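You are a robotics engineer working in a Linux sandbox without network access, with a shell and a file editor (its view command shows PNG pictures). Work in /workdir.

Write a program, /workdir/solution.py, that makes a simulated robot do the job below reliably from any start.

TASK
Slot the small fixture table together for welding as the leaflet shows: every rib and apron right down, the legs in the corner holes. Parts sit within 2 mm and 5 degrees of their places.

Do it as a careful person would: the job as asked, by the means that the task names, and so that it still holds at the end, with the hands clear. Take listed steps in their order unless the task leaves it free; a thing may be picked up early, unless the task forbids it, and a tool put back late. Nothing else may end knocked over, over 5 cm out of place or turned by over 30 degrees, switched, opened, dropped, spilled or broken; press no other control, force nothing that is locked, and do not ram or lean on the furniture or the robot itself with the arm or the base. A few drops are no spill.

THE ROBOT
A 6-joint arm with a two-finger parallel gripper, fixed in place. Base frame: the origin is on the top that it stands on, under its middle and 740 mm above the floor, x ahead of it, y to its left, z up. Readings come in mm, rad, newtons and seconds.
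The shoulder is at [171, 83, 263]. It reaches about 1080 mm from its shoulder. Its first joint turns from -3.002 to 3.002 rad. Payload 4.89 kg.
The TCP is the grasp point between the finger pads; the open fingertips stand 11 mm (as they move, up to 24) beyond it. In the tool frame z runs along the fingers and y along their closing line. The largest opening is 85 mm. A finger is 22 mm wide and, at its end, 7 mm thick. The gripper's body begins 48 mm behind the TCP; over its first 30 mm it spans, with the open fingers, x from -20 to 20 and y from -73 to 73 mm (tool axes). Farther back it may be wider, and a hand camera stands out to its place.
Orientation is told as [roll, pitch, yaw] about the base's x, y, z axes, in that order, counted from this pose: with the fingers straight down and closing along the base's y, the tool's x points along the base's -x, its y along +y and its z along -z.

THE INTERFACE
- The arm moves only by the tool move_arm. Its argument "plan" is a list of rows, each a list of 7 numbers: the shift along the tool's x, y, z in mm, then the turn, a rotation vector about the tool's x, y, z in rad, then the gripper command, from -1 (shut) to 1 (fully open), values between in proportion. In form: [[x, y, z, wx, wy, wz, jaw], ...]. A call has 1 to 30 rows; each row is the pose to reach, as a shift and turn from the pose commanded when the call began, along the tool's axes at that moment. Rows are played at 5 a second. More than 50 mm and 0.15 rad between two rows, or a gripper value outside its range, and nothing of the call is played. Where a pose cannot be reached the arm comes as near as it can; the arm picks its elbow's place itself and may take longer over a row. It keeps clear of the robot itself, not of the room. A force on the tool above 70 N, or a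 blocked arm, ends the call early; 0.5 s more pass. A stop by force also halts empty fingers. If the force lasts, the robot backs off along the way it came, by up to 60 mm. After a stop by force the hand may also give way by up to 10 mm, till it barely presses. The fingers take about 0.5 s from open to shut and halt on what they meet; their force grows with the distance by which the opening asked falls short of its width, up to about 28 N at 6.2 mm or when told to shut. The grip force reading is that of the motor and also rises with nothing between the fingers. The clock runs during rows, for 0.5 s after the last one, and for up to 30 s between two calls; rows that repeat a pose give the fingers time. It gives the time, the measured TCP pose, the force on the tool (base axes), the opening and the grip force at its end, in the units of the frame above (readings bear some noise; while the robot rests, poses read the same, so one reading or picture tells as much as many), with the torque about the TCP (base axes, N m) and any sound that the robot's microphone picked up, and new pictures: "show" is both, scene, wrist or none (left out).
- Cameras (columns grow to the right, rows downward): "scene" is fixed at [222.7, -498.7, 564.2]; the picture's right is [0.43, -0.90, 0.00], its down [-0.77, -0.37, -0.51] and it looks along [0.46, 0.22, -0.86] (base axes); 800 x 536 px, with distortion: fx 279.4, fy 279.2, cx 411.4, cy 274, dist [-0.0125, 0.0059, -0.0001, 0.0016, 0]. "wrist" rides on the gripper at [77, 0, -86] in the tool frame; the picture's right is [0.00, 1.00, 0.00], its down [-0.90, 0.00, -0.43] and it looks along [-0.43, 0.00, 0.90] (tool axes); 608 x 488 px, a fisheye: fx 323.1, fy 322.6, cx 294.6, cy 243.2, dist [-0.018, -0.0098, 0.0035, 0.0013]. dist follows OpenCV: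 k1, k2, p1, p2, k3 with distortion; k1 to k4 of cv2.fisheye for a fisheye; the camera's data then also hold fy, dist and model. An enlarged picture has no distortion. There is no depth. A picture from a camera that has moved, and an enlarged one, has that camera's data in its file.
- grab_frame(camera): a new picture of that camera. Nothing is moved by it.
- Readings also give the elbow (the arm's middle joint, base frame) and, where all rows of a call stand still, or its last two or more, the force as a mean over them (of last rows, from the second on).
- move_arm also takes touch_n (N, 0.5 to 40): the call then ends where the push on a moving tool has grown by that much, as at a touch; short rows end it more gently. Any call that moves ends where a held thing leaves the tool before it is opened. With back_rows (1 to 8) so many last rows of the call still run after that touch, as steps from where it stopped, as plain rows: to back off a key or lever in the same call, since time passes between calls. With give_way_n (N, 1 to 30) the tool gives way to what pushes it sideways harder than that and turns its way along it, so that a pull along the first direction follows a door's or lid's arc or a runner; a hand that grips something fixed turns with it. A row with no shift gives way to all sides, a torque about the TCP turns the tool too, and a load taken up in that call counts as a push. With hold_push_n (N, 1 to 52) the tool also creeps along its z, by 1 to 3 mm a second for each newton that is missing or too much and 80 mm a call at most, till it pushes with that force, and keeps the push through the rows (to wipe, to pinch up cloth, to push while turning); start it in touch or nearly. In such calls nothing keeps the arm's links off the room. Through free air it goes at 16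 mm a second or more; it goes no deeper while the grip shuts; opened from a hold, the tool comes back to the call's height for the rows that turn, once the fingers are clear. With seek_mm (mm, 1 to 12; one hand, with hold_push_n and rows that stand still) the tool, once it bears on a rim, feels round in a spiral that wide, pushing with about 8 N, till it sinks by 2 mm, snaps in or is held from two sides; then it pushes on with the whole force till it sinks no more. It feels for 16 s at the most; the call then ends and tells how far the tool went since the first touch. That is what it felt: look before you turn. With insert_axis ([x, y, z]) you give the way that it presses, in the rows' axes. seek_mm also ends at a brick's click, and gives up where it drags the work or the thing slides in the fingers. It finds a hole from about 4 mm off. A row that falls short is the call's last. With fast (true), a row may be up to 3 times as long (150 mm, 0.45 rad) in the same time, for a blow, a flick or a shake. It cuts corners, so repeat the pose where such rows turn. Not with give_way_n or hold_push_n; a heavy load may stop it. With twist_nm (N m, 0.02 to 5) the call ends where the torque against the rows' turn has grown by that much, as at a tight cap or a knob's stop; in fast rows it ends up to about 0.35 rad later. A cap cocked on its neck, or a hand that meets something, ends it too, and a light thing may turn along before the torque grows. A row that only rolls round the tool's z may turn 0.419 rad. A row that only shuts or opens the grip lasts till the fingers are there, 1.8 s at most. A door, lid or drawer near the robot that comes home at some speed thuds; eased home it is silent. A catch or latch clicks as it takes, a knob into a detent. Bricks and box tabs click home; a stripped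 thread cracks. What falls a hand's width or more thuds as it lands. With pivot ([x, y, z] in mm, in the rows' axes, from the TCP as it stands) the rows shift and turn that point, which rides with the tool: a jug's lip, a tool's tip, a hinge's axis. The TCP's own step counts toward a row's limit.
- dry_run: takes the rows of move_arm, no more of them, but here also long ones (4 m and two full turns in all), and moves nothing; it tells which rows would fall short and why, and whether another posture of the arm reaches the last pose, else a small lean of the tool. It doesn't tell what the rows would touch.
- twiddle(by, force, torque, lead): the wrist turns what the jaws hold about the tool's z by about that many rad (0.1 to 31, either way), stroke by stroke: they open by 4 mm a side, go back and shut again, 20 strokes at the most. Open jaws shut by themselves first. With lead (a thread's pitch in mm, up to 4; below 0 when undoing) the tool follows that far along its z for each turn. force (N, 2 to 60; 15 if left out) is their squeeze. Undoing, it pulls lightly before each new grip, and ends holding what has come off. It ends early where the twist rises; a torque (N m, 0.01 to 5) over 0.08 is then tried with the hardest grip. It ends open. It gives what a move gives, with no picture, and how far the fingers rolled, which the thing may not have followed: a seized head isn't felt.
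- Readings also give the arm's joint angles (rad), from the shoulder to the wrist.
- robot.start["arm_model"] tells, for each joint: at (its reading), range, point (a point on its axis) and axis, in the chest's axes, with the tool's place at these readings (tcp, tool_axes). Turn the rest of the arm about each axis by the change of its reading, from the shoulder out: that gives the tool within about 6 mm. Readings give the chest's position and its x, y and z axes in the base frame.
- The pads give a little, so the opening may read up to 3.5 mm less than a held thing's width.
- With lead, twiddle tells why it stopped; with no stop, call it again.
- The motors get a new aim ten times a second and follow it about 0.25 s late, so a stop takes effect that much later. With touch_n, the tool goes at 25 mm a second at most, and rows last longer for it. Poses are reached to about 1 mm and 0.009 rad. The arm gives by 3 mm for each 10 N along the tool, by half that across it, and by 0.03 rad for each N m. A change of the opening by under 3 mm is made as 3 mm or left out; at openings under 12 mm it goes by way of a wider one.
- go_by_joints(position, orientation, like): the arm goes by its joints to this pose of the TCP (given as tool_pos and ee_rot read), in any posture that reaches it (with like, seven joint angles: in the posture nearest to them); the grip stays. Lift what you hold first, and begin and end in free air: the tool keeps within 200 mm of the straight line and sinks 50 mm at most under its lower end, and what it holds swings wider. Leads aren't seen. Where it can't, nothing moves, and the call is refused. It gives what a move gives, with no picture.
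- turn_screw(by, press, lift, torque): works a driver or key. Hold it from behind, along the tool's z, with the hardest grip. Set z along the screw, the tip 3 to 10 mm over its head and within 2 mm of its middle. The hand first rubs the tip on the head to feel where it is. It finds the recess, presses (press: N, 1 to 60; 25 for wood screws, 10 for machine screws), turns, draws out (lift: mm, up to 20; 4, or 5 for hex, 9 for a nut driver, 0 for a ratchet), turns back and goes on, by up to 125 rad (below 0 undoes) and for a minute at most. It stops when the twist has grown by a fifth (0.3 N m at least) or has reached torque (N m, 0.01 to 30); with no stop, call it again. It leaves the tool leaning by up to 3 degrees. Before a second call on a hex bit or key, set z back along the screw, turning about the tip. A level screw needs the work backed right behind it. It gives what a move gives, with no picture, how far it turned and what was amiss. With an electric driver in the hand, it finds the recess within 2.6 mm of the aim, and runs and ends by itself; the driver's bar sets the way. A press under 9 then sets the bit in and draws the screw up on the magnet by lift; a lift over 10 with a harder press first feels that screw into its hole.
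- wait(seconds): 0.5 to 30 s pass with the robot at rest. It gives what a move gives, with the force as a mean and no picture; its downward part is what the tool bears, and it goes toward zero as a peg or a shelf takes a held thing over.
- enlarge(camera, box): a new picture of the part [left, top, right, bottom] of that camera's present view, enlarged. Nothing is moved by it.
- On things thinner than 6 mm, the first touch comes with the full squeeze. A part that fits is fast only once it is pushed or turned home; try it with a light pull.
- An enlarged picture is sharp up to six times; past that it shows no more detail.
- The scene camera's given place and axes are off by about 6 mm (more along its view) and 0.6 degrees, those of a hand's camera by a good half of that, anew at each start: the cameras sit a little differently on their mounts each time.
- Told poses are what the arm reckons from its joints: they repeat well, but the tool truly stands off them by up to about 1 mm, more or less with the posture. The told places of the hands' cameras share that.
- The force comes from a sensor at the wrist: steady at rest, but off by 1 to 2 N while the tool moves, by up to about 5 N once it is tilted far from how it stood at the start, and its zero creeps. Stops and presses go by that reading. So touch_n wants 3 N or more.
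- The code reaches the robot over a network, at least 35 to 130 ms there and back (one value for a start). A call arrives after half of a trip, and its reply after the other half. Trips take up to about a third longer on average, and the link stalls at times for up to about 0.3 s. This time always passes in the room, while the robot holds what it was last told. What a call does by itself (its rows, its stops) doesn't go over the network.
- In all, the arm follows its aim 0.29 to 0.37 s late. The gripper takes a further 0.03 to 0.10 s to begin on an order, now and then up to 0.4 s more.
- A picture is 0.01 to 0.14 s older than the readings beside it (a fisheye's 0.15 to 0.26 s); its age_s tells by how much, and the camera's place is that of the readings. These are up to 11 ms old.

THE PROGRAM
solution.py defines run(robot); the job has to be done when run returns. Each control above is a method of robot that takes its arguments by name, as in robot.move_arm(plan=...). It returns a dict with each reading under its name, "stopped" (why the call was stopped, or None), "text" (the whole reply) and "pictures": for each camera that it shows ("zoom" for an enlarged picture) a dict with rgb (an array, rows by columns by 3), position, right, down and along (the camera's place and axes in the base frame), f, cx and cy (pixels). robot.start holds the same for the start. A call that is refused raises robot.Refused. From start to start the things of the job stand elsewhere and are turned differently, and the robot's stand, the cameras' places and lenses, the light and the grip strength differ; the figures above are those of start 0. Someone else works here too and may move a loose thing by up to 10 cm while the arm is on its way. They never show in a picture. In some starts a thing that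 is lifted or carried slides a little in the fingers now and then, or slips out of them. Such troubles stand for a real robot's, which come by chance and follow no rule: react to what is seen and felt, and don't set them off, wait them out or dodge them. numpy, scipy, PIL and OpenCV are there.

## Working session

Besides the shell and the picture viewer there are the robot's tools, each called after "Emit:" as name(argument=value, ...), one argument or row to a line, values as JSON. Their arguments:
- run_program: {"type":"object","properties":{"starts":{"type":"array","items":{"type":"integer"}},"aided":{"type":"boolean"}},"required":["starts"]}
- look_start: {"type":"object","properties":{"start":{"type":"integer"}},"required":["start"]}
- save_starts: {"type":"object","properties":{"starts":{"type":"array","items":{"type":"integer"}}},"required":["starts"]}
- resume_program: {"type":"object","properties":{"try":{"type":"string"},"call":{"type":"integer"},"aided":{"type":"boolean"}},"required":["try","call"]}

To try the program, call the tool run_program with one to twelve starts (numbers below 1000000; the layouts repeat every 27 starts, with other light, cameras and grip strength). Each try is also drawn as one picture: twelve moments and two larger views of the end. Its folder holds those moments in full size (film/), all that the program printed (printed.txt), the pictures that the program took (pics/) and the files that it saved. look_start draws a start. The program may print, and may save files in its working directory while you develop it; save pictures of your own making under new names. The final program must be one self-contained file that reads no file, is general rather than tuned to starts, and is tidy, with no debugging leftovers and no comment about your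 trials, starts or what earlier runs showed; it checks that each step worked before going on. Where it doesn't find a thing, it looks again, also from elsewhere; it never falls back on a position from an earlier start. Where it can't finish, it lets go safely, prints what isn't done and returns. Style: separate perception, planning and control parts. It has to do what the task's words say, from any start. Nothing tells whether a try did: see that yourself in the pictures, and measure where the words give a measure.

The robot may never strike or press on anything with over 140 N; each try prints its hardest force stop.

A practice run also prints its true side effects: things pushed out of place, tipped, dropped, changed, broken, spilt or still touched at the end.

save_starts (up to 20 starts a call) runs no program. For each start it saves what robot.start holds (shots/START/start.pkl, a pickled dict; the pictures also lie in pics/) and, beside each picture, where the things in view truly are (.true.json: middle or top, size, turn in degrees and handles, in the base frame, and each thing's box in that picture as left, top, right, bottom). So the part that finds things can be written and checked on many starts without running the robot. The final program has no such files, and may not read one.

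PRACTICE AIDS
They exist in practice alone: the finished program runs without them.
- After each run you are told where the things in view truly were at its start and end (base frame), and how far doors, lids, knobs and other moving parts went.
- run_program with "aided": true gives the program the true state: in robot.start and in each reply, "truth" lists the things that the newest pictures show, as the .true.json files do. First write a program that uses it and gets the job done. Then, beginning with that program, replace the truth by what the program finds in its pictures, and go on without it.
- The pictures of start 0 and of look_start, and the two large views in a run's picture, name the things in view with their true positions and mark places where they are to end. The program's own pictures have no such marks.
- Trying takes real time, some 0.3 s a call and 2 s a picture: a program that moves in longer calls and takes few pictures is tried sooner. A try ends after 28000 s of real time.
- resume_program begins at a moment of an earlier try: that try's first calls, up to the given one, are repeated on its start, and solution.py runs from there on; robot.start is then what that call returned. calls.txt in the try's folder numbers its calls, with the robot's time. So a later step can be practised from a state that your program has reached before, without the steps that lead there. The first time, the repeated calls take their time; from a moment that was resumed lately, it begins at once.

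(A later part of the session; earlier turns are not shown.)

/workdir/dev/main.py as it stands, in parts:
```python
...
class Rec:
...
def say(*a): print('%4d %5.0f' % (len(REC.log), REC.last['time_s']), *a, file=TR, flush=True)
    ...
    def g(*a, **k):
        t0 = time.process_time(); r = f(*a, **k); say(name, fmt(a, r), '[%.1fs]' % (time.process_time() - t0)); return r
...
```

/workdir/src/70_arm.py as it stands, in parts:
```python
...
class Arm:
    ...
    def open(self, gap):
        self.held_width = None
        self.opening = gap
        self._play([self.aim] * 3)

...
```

Emit:
run_program(
  starts=[30,28,32,33,36,42,45,43],
  aided=true,
)

```text
start 30: the program ran to its end; ended at 909 s after 361 calls; force stops 0; side effects: none; picture: runs/013_start30/film.png
truly, at the start (base frame, mm): long rib middle [354.0, -810.0, 27.0], turned 90.0 degrees; long apron middle [318.0, -810.0, 27.0], turned 90.0 degrees; long apron middle [282.0, -810.0, 27.0], turned 90.0 degrees; long rib middle [246.0, -810.0, 27.0], turned 90.0 degrees; cross rib middle [330.0, -282.0, 27.0], turned 180.0 degrees; end apron middle [330.0, -246.0, 27.0], turned 180.0 degrees; cross rib middle [330.0, -210.0, 27.0], turned 180.0 degrees; cross rib middle [330.0, -174.0, 27.0], turned 180.0 degrees; end apron middle [330.0, -138.0, 27.0], turned 180.0 degrees; table leg middle [403.0, -948.0, 41.0], turned 30.0 degrees; table leg middle [511.0, -891.0, 41.0], turned -167.0 degrees; table leg middle [506.0, -774.0, 41.0], turned -139.0 degrees; table leg middle [465.0, -647.0, 41.0], turned -124.0 degrees
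truly, at the end (base frame, mm): long rib middle [355.0, -500.0, 23.0], turned 90.0 degrees; long apron middle [405.0, -500.0, 23.0], turned 90.0 degrees; long apron middle [255.0, -500.0, 23.0], turned 90.0 degrees; long rib middle [305.0, -500.0, 23.0], turned 90.0 degrees; cross rib middle [330.0, -450.0, 23.0], turned -180.0 degrees; end apron middle [330.0, -400.0, 23.0], turned 180.0 degrees; cross rib middle [330.0, -550.0, 23.0], turned 180.0 degrees; cross rib middle [330.0, -500.0, 23.0], turned 0.0 degrees; end apron middle [330.0, -600.0, 23.0], turned 0.0 degrees; table leg middle [380.0, -425.0, 41.0], turned 37.0 degrees; table leg middle [380.0, -575.0, 41.0], turned -175.0 degrees; table leg middle [280.0, -575.0, 41.0], turned -154.0 degrees; table leg middle [280.0, -425.0, 41.0], turned -139.0 degrees; fixture table leaflet middle [36.0, -536.0, 133.0], turned 80.0 degrees
The table is slotted together.

start 28: the program ran to its end; ended at 898 s after 352 calls; force stops 0; side effects: none; picture: runs/013_start28/film.png
truly, at the start (base frame, mm): long rib middle [353.0, -710.0, 27.0], turned 90.0 degrees; long apron middle [318.0, -710.0, 27.0], turned 90.0 degrees; long apron middle [282.0, -710.0, 27.0], turned 90.0 degrees; long rib middle [246.0, -710.0, 27.0], turned 90.0 degrees; cross rib middle [330.0, -182.0, 27.0], turned 180.0 degrees; end apron middle [330.0, -146.0, 27.0], turned 180.0 degrees; cross rib middle [330.0, -110.0, 27.0], turned 180.0 degrees; cross rib middle [330.0, -74.0, 27.0], turned 180.0 degrees; end apron middle [330.0, -38.0, 27.0], turned 180.0 degrees; table leg middle [502.0, -835.0, 41.0], turned -42.0 degrees; table leg middle [440.0, -735.0, 46.0], turned 90.0 degrees; table leg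 middle [381.0, -639.0, 36.0], turned -41.0 degrees; table leg middle [494.0, -424.0, 41.0], turned 142.0 degrees; fixture table leaflet middle [27.0, -444.0, 133.0], turned 79.0 degrees
truly, at the end (base frame, mm): long rib middle [355.0, -400.0, 23.0], turned 90.0 degrees; long apron middle [405.0, -400.0, 23.0], turned 90.0 degrees; long apron middle [255.0, -400.0, 23.0], turned 90.0 degrees; long rib middle [305.0, -400.0, 23.0], turned 90.0 degrees; cross rib middle [330.0, -350.0, 23.0], turned -180.0 degrees; end apron middle [330.0, -300.0, 23.0], turned 0.0 degrees; cross rib middle [330.0, -450.0, 23.0], turned 0.0 degrees; cross rib middle [330.0, -400.0, 23.0], turned 0.0 degrees; end apron middle [330.0, -500.0, 23.0], turned 180.0 degrees; table leg middle [380.0, -475.0, 41.0], turned -42.0 degrees; table leg middle [280.0, -325.0, 41.0], turned 92.0 degrees; table leg middle [380.0, -325.0, 41.0], turned 84.0 degrees; table leg middle [280.0, -475.0, 41.0], turned 123.0 degrees; fixture table leaflet middle [27.0, -444.0, 133.0], turned 79.0 degrees
The table is slotted together.

start 32: the program ran to its end; ended at 989 s after 383 calls; force stops 0; side effects: none; picture: runs/013_start32/film.png
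truly, at the start (base frame, mm): long rib middle [354.0, -760.0, 27.0], turned 90.0 degrees; long apron middle [318.0, -760.0, 27.0], turned 90.0 degrees; long apron middle [282.0, -760.0, 27.0], turned 90.0 degrees; long rib middle [246.0, -760.0, 27.0], turned 90.0 degrees; cross rib middle [330.0, -232.0, 27.0], turned -180.0 degrees; end apron middle [330.0, -196.0, 27.0], turned -180.0 degrees; cross rib middle [330.0, -160.0, 27.0], turned -180.0 degrees; cross rib middle [330.0, -124.0, 27.0], turned -180.0 degrees; end apron middle [330.0, -88.0, 27.0], turned -180.0 degrees; table leg middle [501.0, -846.0, 12.0], turned 91.0 degrees; table leg middle [503.0, -772.0, 41.0], turned -93.0 degrees; table leg middle [494.0, -629.0, 41.0], turned 2.0 degrees; table leg middle [468.0, -497.0, 41.0], turned 28.0 degrees; fixture table leaflet middle [9.0, -523.0, 133.0], turned 85.0 degrees
truly, at the end (base frame, mm): long rib middle [355.0, -450.0, 23.0], turned 90.0 degrees; long apron middle [405.0, -450.0, 23.0], turned 90.0 degrees; long apron middle [255.0, -450.0, 23.0], turned 90.0 degrees; long rib middle [305.0, -450.0, 23.0], turned 90.0 degrees; cross rib middle [330.0, -400.0, 23.0], turned 180.0 degrees; end apron middle [330.0, -350.0, 23.0], turned -180.0 degrees; cross rib middle [330.0, -500.0, 23.0], turned 0.0 degrees; cross rib middle [330.0, -450.0, 23.0], turned 0.0 degrees; end apron middle [330.0, -550.0, 23.0], turned 0.0 degrees; table leg middle [280.0, -375.0, 41.0], turned -51.0 degrees; table leg middle [380.0, -525.0, 41.0], turned -93.0 degrees; table leg middle [380.0, -375.0, 41.0], turned 2.0 degrees; table leg middle [280.0, -525.0, 41.0], turned 9.0 degrees; fixture table leaflet middle [9.0, -523.0, 133.0], turned 85.0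 degrees
Setback: the held thing slipped in or out of the fingers.
The table is slotted together.

start 33: the program ran to its end; ended at 871 s after 344 calls; force stops 0; side effects: none; picture: runs/013_start33/film.png
truly, at the start (base frame, mm): long rib middle [354.0, -810.0, 27.0], turned 90.0 degrees; long apron middle [318.0, -810.0, 27.0], turned 90.0 degrees; long apron middle [282.0, -810.0, 27.0], turned 90.0 degrees; long rib middle [246.0, -810.0, 27.0], turned 90.0 degrees; cross rib middle [330.0, -282.0, 27.0], turned 180.0 degrees; end apron middle [330.0, -246.0, 27.0], turned 180.0 degrees; cross rib middle [330.0, -210.0, 27.0], turned 180.0 degrees; cross rib middle [330.0, -174.0, 27.0], turned 180.0 degrees; end apron middle [330.0, -138.0, 27.0], turned 180.0 degrees; table leg middle [417.0, -953.0, 12.0], turned 174.0 degrees; table leg middle [472.0, -828.0, 41.0], turned 72.0 degrees; table leg middle [487.0, -592.0, 41.0], turned 89.0 degrees; table leg middle [483.0, -648.0, 41.0], turned 165.0 degrees; fixture table leaflet middle [5.0, -485.0, 133.0], turned 89.0 degrees
truly, at the end (base frame, mm): long rib middle [355.0, -500.0, 23.0], turned 90.0 degrees; long apron middle [405.0, -500.0, 23.0], turned 90.0 degrees; long apron middle [255.0, -500.0, 23.0], turned 90.0 degrees; long rib middle [305.0, -500.0, 23.0], turned 90.0 degrees; cross rib middle [330.0, -450.0, 23.0], turned 180.0 degrees; end apron middle [330.0, -400.0, 23.0], turned 180.0 degrees; cross rib middle [330.0, -550.0, 23.0], turned 180.0 degrees; cross rib middle [330.0, -500.0, 23.0], turned 0.0 degrees; end apron middle [330.0, -600.0, 23.0], turned 0.0 degrees; table leg middle [280.0, -425.0, 41.0], turned -140.0 degrees; table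 leg middle [380.0, -575.0, 41.0], turned 70.0 degrees; table leg middle [380.0, -425.0, 41.0], turned 89.0 degrees; table leg middle [280.0, -575.0, 41.0], turned 157.0 degrees; fixture table leaflet middle [5.0, -485.0, 133.0], turned 89.0 degrees
The table is slotted together.

start 36: the program ran to its end; ended at 911 s after 383 calls; force stops 0; side effects: none; picture: runs/013_start36/film.png
truly, at the start (base frame, mm): long rib middle [354.0, -810.0, 27.0], turned 90.0 degrees; long apron middle [318.0, -810.0, 27.0], turned 90.0 degrees; long apron middle [282.0, -810.0, 27.0], turned 90.0 degrees; long rib middle [246.0, -810.0, 27.0], turned 90.0 degrees; cross rib middle [330.0, -282.0, 27.0], turned -180.0 degrees; end apron middle [330.0, -246.0, 27.0], turned -180.0 degrees; cross rib middle [330.0, -210.0, 27.0], turned -180.0 degrees; cross rib middle [330.0, -174.0, 27.0], turned -180.0 degrees; end apron middle [330.0, -138.0, 27.0], turned -180.0 degrees; table leg middle [464.0, -952.0, 12.0], turned 13.0 degrees; table leg middle [519.0, -875.0, 41.0], turned -167.0 degrees; table leg middle [516.0, -754.0, 41.0], turned 46.0 degrees; table leg middle [417.0, -667.0, 41.0], turned -129.0 degrees; fixture table leaflet middle [-12.0, -457.0, 133.0], turned 96.0 degrees
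truly, at the end (base frame, mm): long rib middle [355.0, -500.0, 23.0], turned 90.0 degrees; long apron middle [405.0, -500.0, 23.0], turned 90.0 degrees; long apron middle [255.0, -500.0, 23.0], turned 90.0 degrees; long rib middle [305.0, -500.0, 23.0], turned 90.0 degrees; cross rib middle [330.0, -450.0, 23.0], turned -180.0 degrees; end apron middle [330.0, -400.0, 23.0], turned -180.0 degrees; cross rib middle [330.0, -550.0, 23.0], turned -180.0 degrees; cross rib middle [330.0, -500.0, 23.0], turned 0.0 degrees; end apron middle [330.0, -600.0, 23.0], turned 0.0 degrees; table leg middle [280.0, -425.0, 41.0], turned 41.0 degrees; table leg middle [380.0, -575.0, 41.0], turned -175.0 degrees; table leg middle [280.0, -575.0, 41.0], turned 31.0 degrees; table leg middle [380.0, -425.0, 41.0], turned -122.0 degrees; fixture table leaflet middle [-12.0, -457.0, 133.0], turned 96.0 degrees
The table is slotted together.

start 42: the program ran to its end; ended at 1004 s after 392 calls; force stops 0; side effects: none; picture: runs/013_start42/film.png
truly, at the start (base frame, mm): long rib middle [304.0, -860.0, 27.0], turned 90.0 degrees; long apron middle [268.0, -860.0, 27.0], turned 90.0 degrees; long apron middle [232.0, -860.0, 27.0], turned 90.0 degrees; long rib middle [196.0, -860.0, 27.0], turned 90.0 degrees; cross rib middle [280.0, -332.0, 27.0], turned -180.0 degrees; end apron middle [280.0, -296.0, 27.0], turned -180.0 degrees; cross rib middle [280.0, -260.0, 27.0], turned -180.0 degrees; cross rib middle [280.0, -224.0, 27.0], turned -180.0 degrees; end apron middle [280.0, -188.0, 27.0], turned -180.0 degrees; table leg middle [453.0, -941.0, 12.0], turned -90.0 degrees; table leg middle [456.0, -876.0, 12.0], turned -90.0 degrees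; table leg middle [464.0, -750.0, 41.0], turned -105.0 degrees; table leg middle [381.0, -742.0, 41.0], turned 125.0 degrees; fixture table leaflet middle [-55.0, -571.0, 133.0], turned 88.0 degrees
truly, at the end (base frame, mm): long rib middle [305.0, -550.0, 23.0], turned 90.0 degrees; long apron middle [355.0, -550.0, 23.0], turned 90.0 degrees; long apron middle [205.0, -550.0, 23.0], turned 90.0 degrees; long rib middle [255.0, -550.0, 23.0], turned 90.0 degrees; cross rib middle [280.0, -500.0, 23.0], turned 180.0 degrees; end apron middle [280.0, -450.0, 23.0], turned -180.0 degrees; cross rib middle [280.0, -600.0, 23.0], turned -180.0 degrees; cross rib middle [280.0, -550.0, 23.0], turned 0.0 degrees; end apron middle [280.0, -650.0, 23.0], turned 0.0 degrees; table leg middle [230.0, -475.0, 41.0], turned 127.0 degrees; table leg middle [330.0, -475.0, 41.0], turned -176.0 degrees; table leg middle [230.0, -625.0, 41.0], turned -127.0 degrees; table leg middle [330.0, -625.0, 41.0], turned 125.0 degrees; fixture table leaflet middle [-55.0, -571.0, 133.0], turned 88.0 degrees
The table is slotted together.

start 45: the program ran to its end; ended at 1227 s after 482 calls; force stops 0; side effects: none; picture: runs/013_start45/film.png
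truly, at the start (base frame, mm): long rib middle [354.0, -810.0, 27.0], turned 90.0 degrees; long apron middle [318.0, -810.0, 27.0], turned 90.0 degrees; long apron middle [282.0, -810.0, 27.0], turned 90.0 degrees; long rib middle [246.0, -810.0, 27.0], turned 90.0 degrees; cross rib middle [330.0, -282.0, 27.0], turned 180.0 degrees; end apron middle [330.0, -246.0, 27.0], turned 180.0 degrees; cross rib middle [330.0, -210.0, 27.0], turned 180.0 degrees; cross rib middle [330.0, -174.0, 27.0], turned 180.0 degrees; end apron middle [330.0, -138.0, 27.0], turned 180.0 degrees; table leg middle [499.0, -863.0, 12.0], turned -92.0 degrees; table leg middle [389.0, -795.0, 41.0], turned 174.0 degrees; table leg middle [487.0, -660.0, 41.0], turned 28.0 degrees; table leg middle [460.0, -567.0, 41.0], turned 78.0 degrees
truly, at the end (base frame, mm): long rib middle [355.0, -500.0, 23.0], turned 90.0 degrees; long apron middle [405.0, -500.0, 23.0], turned 90.0 degrees; long apron middle [255.0, -500.0, 23.0], turned 90.0 degrees; long rib middle [305.0, -500.0, 23.0], turned 90.0 degrees; cross rib middle [330.0, -450.0, 23.0], turned 180.0 degrees; end apron middle [330.0, -400.0, 23.0], turned -180.0 degrees; cross rib middle [330.0, -550.0, 23.0], turned 180.0 degrees; cross rib middle [330.0, -500.0, 23.0], turned 180.0 degrees; end apron middle [330.0, -600.0, 23.0], turned 0.0 degrees; table leg middle [280.0, -425.0, 41.0], turned 131.0 degrees; table leg middle [380.0, -425.0, 41.0], turned 105.0 degrees; table leg middle [280.0, -575.0, 41.0], turned 13.0 degrees; table leg middle [380.0, -575.0, 41.0], turned 67.0 degrees; fixture table leaflet middle [-12.0, -489.0, 133.0], turned 101.0 degrees
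Setback: the held thing slipped in or out of the fingers.
Setback: the held thing slipped in or out of the fingers.
Setback: the held thing slipped in or out of the fingers.
The table is slotted together.

start 43: the program ran to its end; ended at 884 s after 341 calls; force stops 0; side effects: none; picture: runs/013_start43/film.png
truly, at the start (base frame, mm): long rib middle [354.0, -710.0, 27.0], turned 90.0 degrees; long apron middle [318.0, -710.0, 27.0], turned 90.0 degrees; long apron middle [282.0, -710.0, 27.0], turned 90.0 degrees; long rib middle [246.0, -710.0, 27.0], turned 90.0 degrees; cross rib middle [330.0, -182.0, 27.0], turned -180.0 degrees; end apron middle [330.0, -146.0, 27.0], turned -180.0 degrees; cross rib middle [330.0, -110.0, 27.0], turned -180.0 degrees; cross rib middle [330.0, -74.0, 27.0], turned -180.0 degrees; end apron middle [330.0, -38.0, 27.0], turned -180.0 degrees; table leg middle [413.0, -872.0, 41.0], turned -170.0 degrees; table leg middle [440.0, -735.0, 46.0], turned 90.0 degrees; table leg middle [508.0, -684.0, 41.0], turned -158.0 degrees; table leg middle [475.0, -510.0, 41.0], turned 47.0 degrees; fixture table leaflet middle [82.0, -501.0, 133.0], turned 96.0 degrees
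truly, at the end (base frame, mm): long rib middle [355.0, -400.0, 23.0], turned 90.0 degrees; long apron middle [405.0, -400.0, 23.0], turned 90.0 degrees; long apron middle [255.0, -400.0, 23.0], turned 90.0 degrees; long rib middle [305.0, -400.0, 23.0], turned 90.0 degrees; cross rib middle [330.0, -350.0, 23.0], turned -180.0 degrees; end apron middle [330.0, -300.0, 23.0], turned 0.0 degrees; cross rib middle [330.0, -450.0, 23.0], turned 0.0 degrees; cross rib middle [330.0, -400.0, 23.0], turned 0.0 degrees; end apron middle [330.0, -500.0, 23.0], turned 180.0 degrees; table leg middle [280.0, -475.0, 41.0], turned -178.0 degrees; table leg middle [380.0, -475.0, 41.0], turned 102.0 degrees; table leg middle [380.0, -325.0, 41.0], turned -151.0 degrees; table leg middle [280.0, -325.0, 41.0], turned 33.0 degrees; fixture table leaflet middle [82.0, -501.0, 133.0], turned 96.0 degrees
The table is slotted together.
```

```bash
cd /workdir; cat > dev/stat.py <<'E'
import sys,re,glob
for f in sorted(glob.glob(f'runs/{sys.argv[1]}_*/trace.txt')):
    L=open(f).read().splitlines(); g=lambda k:[l for l in L if f' {k} ' in l]
    sh=lambda k:[float(l.split()[-2]) for l in g(k)] or [9]
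    low=[float(l.split()[3]) for l in g('lower')]
    dz=[float(re.search(r'd\[(.*?)\]',l).group(1).split()[2]) for l in g('fit_seated_part')] or [0]
    print(f[5:-10],'cal',re.findall(r'([\d.]+)\) \[',' '.join(g('calibrate'))),'rack %.2f held %.2f seat %.2f dz %.1f..%.1f'%(min(sh('fit_racked_part')),min(sh('fit_held_part')),min(sh('fit_seated_part')),min(dz),max(dz)),'seeks',len(g('SEEK')),'low',[x for x in low if abs(x)>1.4],'insp',len(g('surest_leg')),'none',sum('-> None' in l for l in g('surest_leg')),'setb',len(g('SETBACK')),'stop',len(g('STOP')),'slid',[l.split('fit_held_leg')[1].split(']')[0] for l in g('fit_held_leg') if '[0. 0. 0.]' not in l],'cpu',max(float(x) for x in re.findall(r'\[([\d.]+)s\]',' '.join(L))))
E
python dev/stat.py 013; grep -v "fit_racked\|fit_seated\|lower\|SEEK" runs/013_start45/trace.txt | cut -c1-170
```

```text
013_start28 cal ['0.81'] rack 0.58 held 0.86 seat 0.71 dz -0.3..0.1 seeks 5 low [] insp 13 none 0 setb 0 stop 0 slid [] cpu 1.3
013_start30 cal ['0.89'] rack 0.85 held 0.86 seat 0.72 dz -0.3..0.3 seeks 2 low [] insp 16 none 0 setb 0 stop 0 slid [] cpu 1.3
013_start32 cal ['0.77'] rack 0.79 held 0.86 seat 0.70 dz -0.6..0.2 seeks 6 low [5.44, -1.84] insp 13 none 2 setb 1 stop 1 slid [] cpu 5.4
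013_start33 cal ['0.85'] rack 0.77 held 0.86 seat 0.66 dz -0.5..0.7 seeks 3 low [] insp 12 none 0 setb 0 stop 0 slid [' [-1.86  0.93  3.36', ' [1.91 0.74 3.83'] cpu 1.7
013_start36 cal ['0.84'] rack 0.85 held 0.87 seat 0.74 dz -0.7..0.3 seeks 0 low [] insp 24 none 0 setb 0 stop 0 slid [] cpu 1.5
013_start42 cal ['0.90'] rack 0.76 held 0.82 seat 0.72 dz -0.3..1.3 seeks 2 low [1.49] insp 20 none 0 setb 0 stop 0 slid [] cpu 6.1
013_start43 cal ['0.91'] rack 0.88 held 0.88 seat 0.77 dz -0.4..0.5 seeks 8 low [] insp 13 none 0 setb 0 stop 0 slid [] cpu 1.3
013_start45 cal ['0.91'] rack 0.85 held 0.72 seat 0.74 dz -0.7..0.4 seeks 1 low [] insp 20 none 0 setb 3 stop 3 slid [] cpu 5.3
  24    57 calibrate ([ 1.7   0.99  1.43 -0.01  0.   -0.  ], Plate(centre=array([ 330.55, -500.35,    6.  ]), yaw=np.float64(1.5705, 0.91) [0.4s]
  28    69 find_legs ((P[ 461.6 -566.7   84.5], 0.71), (P[ 541.4 -864.7   12.5], 0.68), (P[ 389.4 -796.    82.1], 0.68), (P[ 488.7 -660.8   82.3], 0.66), (P[ 410.9 -421.9
  32    83 surest_leg P[ 461.6 -566.7   84.5] -> P[ 461.  -567.1   81.6] [0. 0. 1.] [1.1s]
  36    95 surest_leg P[ 541.4 -864.7   12.5] -> P[ 539.7 -865.2   11.7] [ 1.   -0.05 -0.01] [1.0s]
  40   104 surest_leg P[ 389.4 -796.    82.1] -> P[ 389.4 -795.8   81.6] [0. 0. 1.] [1.0s]
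  44   114 surest_leg P[ 488.7 -660.8   82.3] -> P[ 487.8 -660.8   81.1] [0. 0. 1.] [1.0s]
  46   120 plan_part_move Move(cost 0.00 w4 final True P[ 355.6 -500.4   46. ]) [0.1s]
  50   128 surest_leg P[ 389.4 -795.8   81.6] -> P[ 389.4 -795.9   81.8] [0. 0. 1.] [1.0s]
  50   128 plan_leg_move (Grip(P[ -0.   -0.  -15.9] z[ 0.  0. -1.]), P[ 389.4 -795.9   81.8], P[ 482.6 -364.4   81.5]) [0.0s]
  50   128 plan_parking (Grip(P[ -0.   -0.  -15.9] z[ 0.  0. -1.]), P[ 389.4 -795.9   81.8], P[ 482.6 -364.4   81.5]) [0.0s]
  58   150 fit_held_leg [0. 0. 0.] [0.2s]
  67   166 surest_leg P[ 482.6 -364.4   81.5] -> P[ 483.  -365.    81.4] [0. 0. 1.] [0.9s]
  69   171 plan_part_move Move(cost 0.00 w4 final True P[ 355.6 -500.4   46. ]) [0.1s]
  78   194 fit_held_part long rib d[ 0.01 -0.53  0.  ] r[-0. -3. -3.] 0.91 [0.2s]
  92   221 surest_leg P[ 483.  -365.    81.4] -> P[ 482.8 -365.    81.4] [0. 0. 1.] [0.9s]
  92   221 plan_part_move Move(cost 0.00 w4 final True P[ 305.6 -500.3   46. ]) [0.1s]
 101   246 fit_held_part long rib d[-0.49 -0.37  0.01] r[-0. -5. -2.] 0.88 [0.2s]
 112   271 plan_part_move Move(cost 0.00 w4 final True P[ 405.6 -500.4   46. ]) [0.1s]
 119   291 STOP advance_part/slot_in stopped in row 15: the held thing left the tool; the commanded pose is now the measured one
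 119   291 SETBACK the held thing slipped in or out of the fingers [ 391.  -555.8  109.1]
 128   310 surest_leg P[ 539.7 -865.2   11.7] -> P[ 539.9 -865.    12.2] [ 1.   -0.04 -0.01] [1.1s]
 134   327 find_stray_part (P[ 375.9 -612.6   47.9], 0.88) [5.3s]
 140   348 find_stray_part (P[ 421.9 -813.9    8.2], 0.57) [5.3s]
 145   369 plan_part_move Move(cost 0.30 w4 final True P[ 405.6 -500.4   46. ]) [0.2s]
 152   386 fit_held_part long apron d[-0.27 -0.19  0.01] r[ 0.  0. -3.] 0.94 [0.2s]
 161   404 plan_part_move Move(cost 0.00 w4 final True P[ 255.6 -500.3   46. ]) [0.1s]
 170   428 fit_held_part long apron d[-0.39 -0.34  0.01] r[-0. -2. -3.] 0.91 [0.3s]
 184   459 surest_leg P[ 539.9 -865.    12.2] -> P[ 539.8 -865.2   12. ] [ 1.   -0.05 -0.01] [1.0s]
 184   459 plan_part_move Move(cost 0.00 w4 final True P[ 330.6 -500.4   46. ]) [0.1s]
 192   481 STOP advance_part/slot_in stopped in row 7: the held thing left the tool; the commanded pose is now the measured one
 192   481 SETBACK the held thing slipped in or out of the fingers [ 332.  -192.   109.4]
 204   513 find_stray_part (P[ 329.9 -180.3   63.4], 0.89) [3.0s]
 215   551 plan_part_move Move(cost 0.00 w4 final True P[ 330.6 -500.4   46. ]) [0.1s]
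 222   572 STOP advance_part/slot_in stopped in row 14: the held thing left the tool; the commanded pose is now the measured one
 222   572 SETBACK the held thing slipped in or out of the fingers [ 328.6 -443.7  113. ]
 233   597 find_stray_part (P[ 330.3 -391.    55.6], 0.94) [3.1s]
 239   616 find_stray_part (P[ 330.4 -391.1   55.2], 0.99) [3.3s]
 251   658 plan_part_move Move(cost 0.00 w4 final True P[ 330.6 -500.4   46. ]) [0.2s]
 259   679 fit_held_part cross rib d[-0.09  0.34  0.01] r[ 0. -2.  2.] 0.84 [0.2s]
 272   710 surest_leg P[ 539.8 -865.2   12. ] -> P[ 539.9 -864.7   12.6] [ 1.   -0.05 -0.01] [1.3s]
 272   710 plan_part_move Move(cost 0.00 w4 final True P[ 330.5 -550.4   46. ]) [0.1s]
 280   735 fit_held_part cross rib d[-0.34 -0.15  0.  ] r[-0. -2.  3.] 0.72 [0.2s]
 289   757 plan_part_move Move(cost 0.00 w4 final True P[ 330.6 -450.4   46. ]) [0.1s]
 298   778 fit_held_part cross rib d[-0.27  0.48  0.01] r[ 0. -2.  1.] 0.85 [0.2s]
 312   810 surest_leg P[ 539.9 -864.7   12.6] -> P[ 540.6 -865.3   11.4] [ 1.   -0.04 -0.  ] [1.2s]
 312   810 plan_part_move Move(cost 0.20 w4 final True P[ 330.5 -600.4   46. ]) [0.1s]
 321   839 fit_held_part end apron d[ 0.69 -0.69  0.01] r[ 0.  4. -2.] 0.93 [0.2s]
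 331   863 plan_part_move Move(cost 0.20 w4 final True P[ 330.6 -400.4   46. ]) [0.1s]
 340   884 fit_held_part end apron d[0.51 0.59 0.01] r[ 0. -2.  3.] 0.88 [0.2s]
 353   914 surest_leg P[ 540.6 -865.3   11.4] -> P[ 540.8 -865.4   11.3] [ 1.   -0.04  0.  ] [1.1s]
 357   925 surest_leg P[ 461.  -567.1   81.6] -> P[ 461.  -566.9   81.7] [0. 0. 1.] [1.0s]
 357   925 plan_leg_move (Grip(P[-0.  -0.  -2.9] z[ 0.  0. -1.]), P[ 461.  -566.9   81.7], P[ 380.5 -575.4   82. ]) [0.6s]
 365   942 fit_held_leg [0. 0. 0.] [0.2s]
 374   962 fit_set_leg [0.17 0.61 0.23] [0.2s]
 380   975 surest_leg P[ 482.8 -365.    81.4] -> P[ 482.8 -364.8   81.6] [0. 0. 1.] [0.7s]
 384   985 surest_leg P[ 487.8 -660.8   81.1] -> P[ 488.  -660.8   81.3] [0. 0. 1.] [0.8s]
 384   985 plan_leg_move (Grip(P[-0.  -0.  -4.9] z[ 0.  0. -1.]), P[ 488.  -660.8   81.3], P[ 280.5 -575.3   82. ]) [0.3s]
 392  1007 fit_held_leg [0. 0. 0.] [0.2s]
 401  1028 fit_set_leg [-0.27  0.4  -0.13] [0.2s]
 407  1040 surest_leg P[ 482.8 -364.8   81.6] -> P[ 482.9 -365.1   81.6] [0. 0. 1.] [0.8s]
 407  1040 plan_leg_move (Grip(P[-0.  -0.  -4.9] z[ 0.  0. -1.]), P[ 482.9 -365.1   81.6], P[ 380.6 -425.4   82. ]) [0.3s]
 415  1056 fit_held_leg [0. 0. 0.] [0.1s]
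 424  1076 fit_set_leg [-0.01  0.14 -0.  ] [0.3s]
 430  1090 surest_leg P[ 540.8 -865.4   11.3] -> P[ 540.5 -865.1   11.6] [ 1.   -0.04 -0.  ] [1.1s]
 430  1090 plan_leg_move None [0.7s]
 434  1099 surest_leg P[ 540.5 -865.1   11.6] -> P[ 540.5 -865.3   11.5] [ 1.   -0.04 -0.  ] [1.0s]
 434  1099 plan_leg_move None [0.6s]
 434  1099 plan_leg_move None [0.6s]
 434  1099 plan_leg_move (Grip(P[-20.4  -0.  -45.5] z[0.97 0.   0.26]), P[ 540.5 -865.3   11.5], P[ 531.7 -340.2   12.5]) [0.4s]
 434  1099 plan_parking (Grip(P[-20.4  -0.  -45.5] z[0.97 0.   0.26]), P[ 540.5 -865.3   11.5], P[ 531.7 -340.2   12.5]) [1.6s]
 442  1124 fit_held_leg [0. 0. 0.] [0.2s]
 452  1141 surest_leg P[ 531.7 -340.2   12.5] -> P[ 536.2 -335.1   12.1] [ 0.82 -0.57  0.  ] [1.0s]
 458  1153 surest_leg P[ 536.2 -335.1   12.1] -> P[ 536.4 -335.2   11.9] [ 0.82 -0.57 -0.  ] [1.0s]
 458  1153 plan_leg_move (Grip(P[-12.1  -0.   -3.1] z[ 0.5   0.   -0.87]), P[ 536.4 -335.2   11.9], P[ 280.6 -425.3   82. ]) [1.3s]
 466  1177 fit_held_leg [0. 0. 0.] [0.2s]
 477  1217 fit_set_leg [-0.09  0.26  0.78] [0.3s]
 481  1225 fit_set_leg [ 1.02 -0.62 -1.02] [0.3s]
 481  1225 fit_set_leg [ 0.18 -0.13 -0.15] [0.2s]
 481  1225 fit_set_leg [0.28 0.17 0.01] [0.2s]
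 481  1225 fit_set_leg [-0.05 -0.13 -0.08] [0.2s]
 482  1227 END
```

View /workdir/runs/013_start45/film.png

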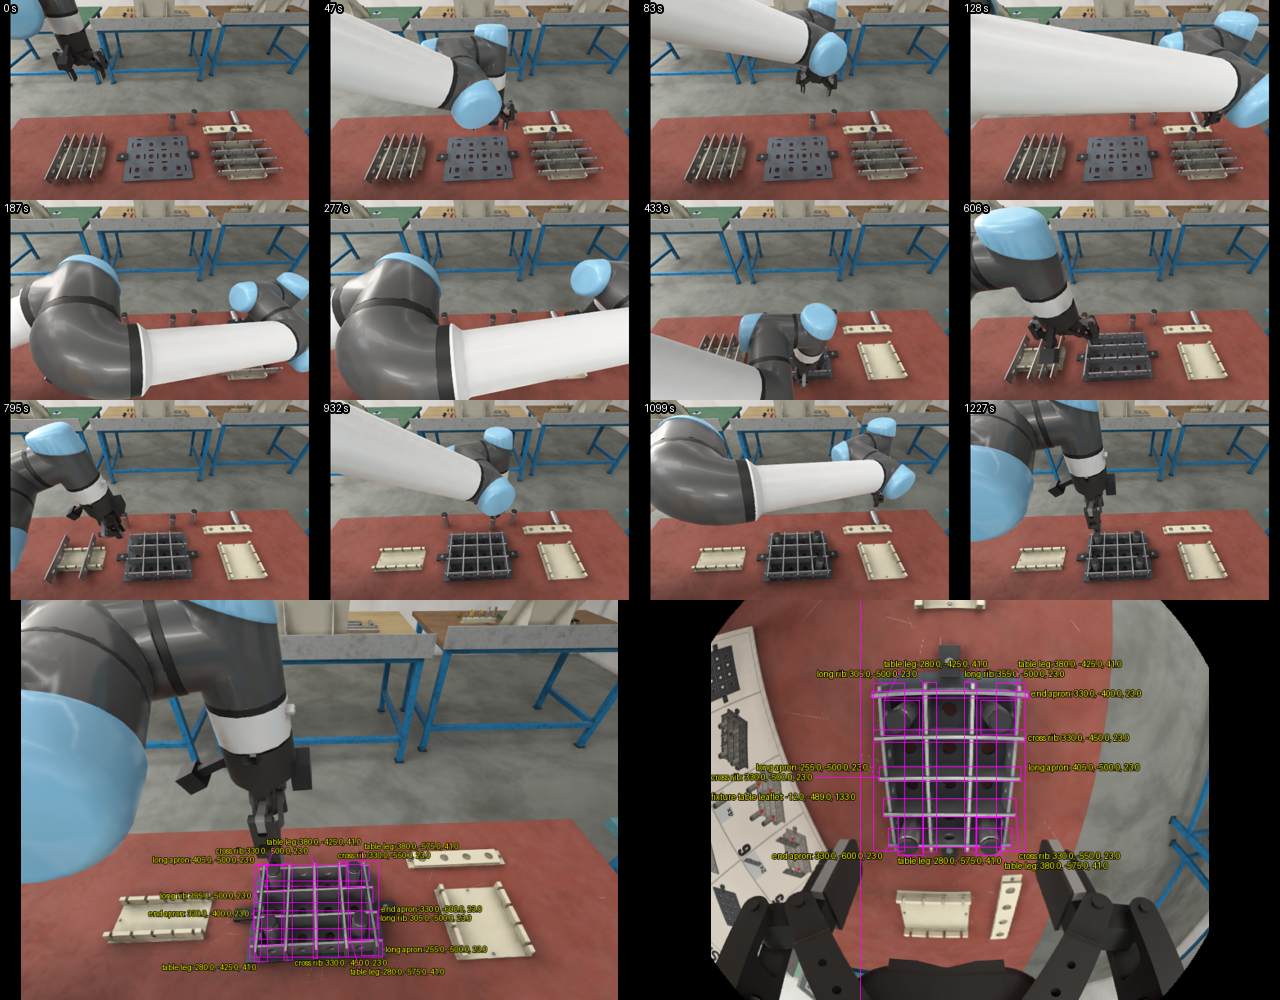

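```bash
cd /workdir; grep -B3 -A22 SETBACK runs/013_start32/trace.txt | cut -c1-200; grep -B2 -A6 "lower 5.44" runs/013_start32/trace.txt | cut -c1-150; grep "racked_part.*0\.[56]. \[" runs/013_start28/trace.txt; cat > dev/drop.py <<'E'

DROP = dict(part=0.3, leg=0.3, most=4)
def make_hook(job):
    rng = np.random.default_rng(int(abs(REC.start['pictures']['scene']['position'][0]) * 1000) + SEED); state = dict(n=0, armed=False)
    def hook(name, kw, tag):
        if name != 'move_arm': return
        last = tag.split('/')[-1]
        if last in ('take_part', 'take_leg'):
            state['armed'] = rng.random() < DROP[last[5:]]
        elif last in ('slot_in', 'bring_leg') and state['armed'] and state['n'] < DROP['most'] and len(kw['plan']) > 6:
            state['armed'] = False; state['n'] += 1
            plan = kw['plan']; k = int(rng.integers(1, min(len(plan) - 2, 22))); wide = 2 * (job.arm.gap + 7) / 85 - 1
            rest = (plan[k:k + 3] + [plan[-1]] * 3)[:3]
            say('DROP', tag, k, len(plan))
            return dict(kw, plan=plan[:k] + [r[:6] + [wide] for r in rest + rest[-1:]] + [rest[-1]] * 4)
    return hook
SEED = 0
E
cat src/*.py dev/main.py dev/drop.py > solution.py; python -c "import solution"
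```

```text
 109   274 plan_part_move Move(cost 0.00 w4 final True P[ 255.8 -451.2   46. ]) [0.1s]
 111   281 fit_racked_part long apron d[ 0.43 -0.78  0.74] r[0. 2. 3.] 0.95 [0.1s]
 117   296 STOP advance_part/slot_in stopped in row 16: the held thing left the tool; the commanded pose is now the measured one
 117   296 SETBACK the held thing slipped in or out of the fingers [ 257.2 -484.4   79.4]
 128   322 find_stray_part (P[ 264.6 -562.    48.4], 0.89) [5.4s]
 134   343 find_stray_part (P[ 264.9 -561.8   48.1], 0.87) [5.1s]
 136   351 fit_seated_part long rib d[-0.8  -0.27 -0.57] r[-2. -9. -1.] 0.81 [0.1s]
 139   360 fit_seated_part long rib d[0.01 0.17 0.2 ] r[2. 2. 1.] 0.84 [0.1s]
 142   370 fit_seated_part long apron d[-0.28 -0.33 -0.27] r[-2. -0. -1.] 0.85 [0.1s]
 142   370 plan_part_move Move(cost 0.00 w4 final True P[ 255.8 -451.2   46. ]) [0.1s]
 149   386 fit_held_part long apron d[ 0.4  -1.    0.01] r[-0. -3. -1.] 0.90 [0.3s]
 151   390 lower -0.66 [0.0s]
 156   400 fit_seated_part long apron d[-0.2   0.23  0.13] r[2. 1. 0.] 0.86 [0.1s]
 158   404 plan_part_move Move(cost 0.00 w4 final True P[ 330.8 -451.1   46. ]) [0.1s]
 160   410 fit_racked_part cross rib d[-0.22  0.09  0.26] r[-0.  0. -0.] 1.00 [0.1s]
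 168   431 fit_held_part cross rib d[ 2.53 -0.4  -0.  ] r[-0. -4. -1.] 0.97 [0.2s]
 171   450 SEEK advance_part/slot_in/lower stopped in row 4: it sank and bears again, or is held from two sides; the commanded pose is now the measured one
 171   450 lower 5.44 [0.0s]
 176   461 fit_seated_part cross rib d[ 0.53 -0.02 -0.41] r[-3. -5. -0.] 0.75 [0.1s]
 178   466 plan_part_move Move(cost 0.00 w4 final True P[ 330.8 -501.1   46. ]) [0.1s]
 181   476 fit_racked_part cross rib d[0.05 0.06 0.18] r[-0.  0.  0.] 1.00 [0.1s]
 189   498 fit_held_part cross rib d[ 1.25 -0.42  0.01] r[-0.  2.  4.] 0.86 [0.1s]
 192   506 lower -0.26 [0.0s]
 197   516 fit_seated_part cross rib d[ 0.05 -0.04 -0.4 ] r[-2. -9. -0.] 0.74 [0.1s]
 199   522 plan_part_move Move(cost 0.00 w4 final True P[ 330.8 -401.1   46. ]) [0.1s]
 201   527 fit_racked_part cross rib d[ 0.1  -1.08  0.26] r[-0. -1.  2.] 1.00 [0.1s]
 168   431 fit_held_part cross rib d[ 2.53 -0.4  -0.  ] r[-0. -4. -1.] 0.97 [0.2s]
 171   450 SEEK advance_part/slot_in/lower stopped in row 4: it sank and bears again, or is held from two sides; the commanded pose is now the measure
 171   450 lower 5.44 [0.0s]
 176   461 fit_seated_part cross rib d[ 0.53 -0.02 -0.41] r[-3. -5. -0.] 0.75 [0.1s]
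 178   466 plan_part_move Move(cost 0.00 w4 final True P[ 330.8 -501.1   46. ]) [0.1s]
 181   476 fit_racked_part cross rib d[0.05 0.06 0.18] r[-0.  0.  0.] 1.00 [0.1s]
 189   498 fit_held_part cross rib d[ 1.25 -0.42  0.01] r[-0.  2.  4.] 0.86 [0.1s]
 192   506 lower -0.26 [0.0s]
 197   516 fit_seated_part cross rib d[ 0.05 -0.04 -0.4 ] r[-2. -9. -0.] 0.74 [0.1s]
  26    58 fit_racked_part long rib d[1.98 2.14 0.69] r[-8. -4. -2.] 0.58 [0.1s]
```

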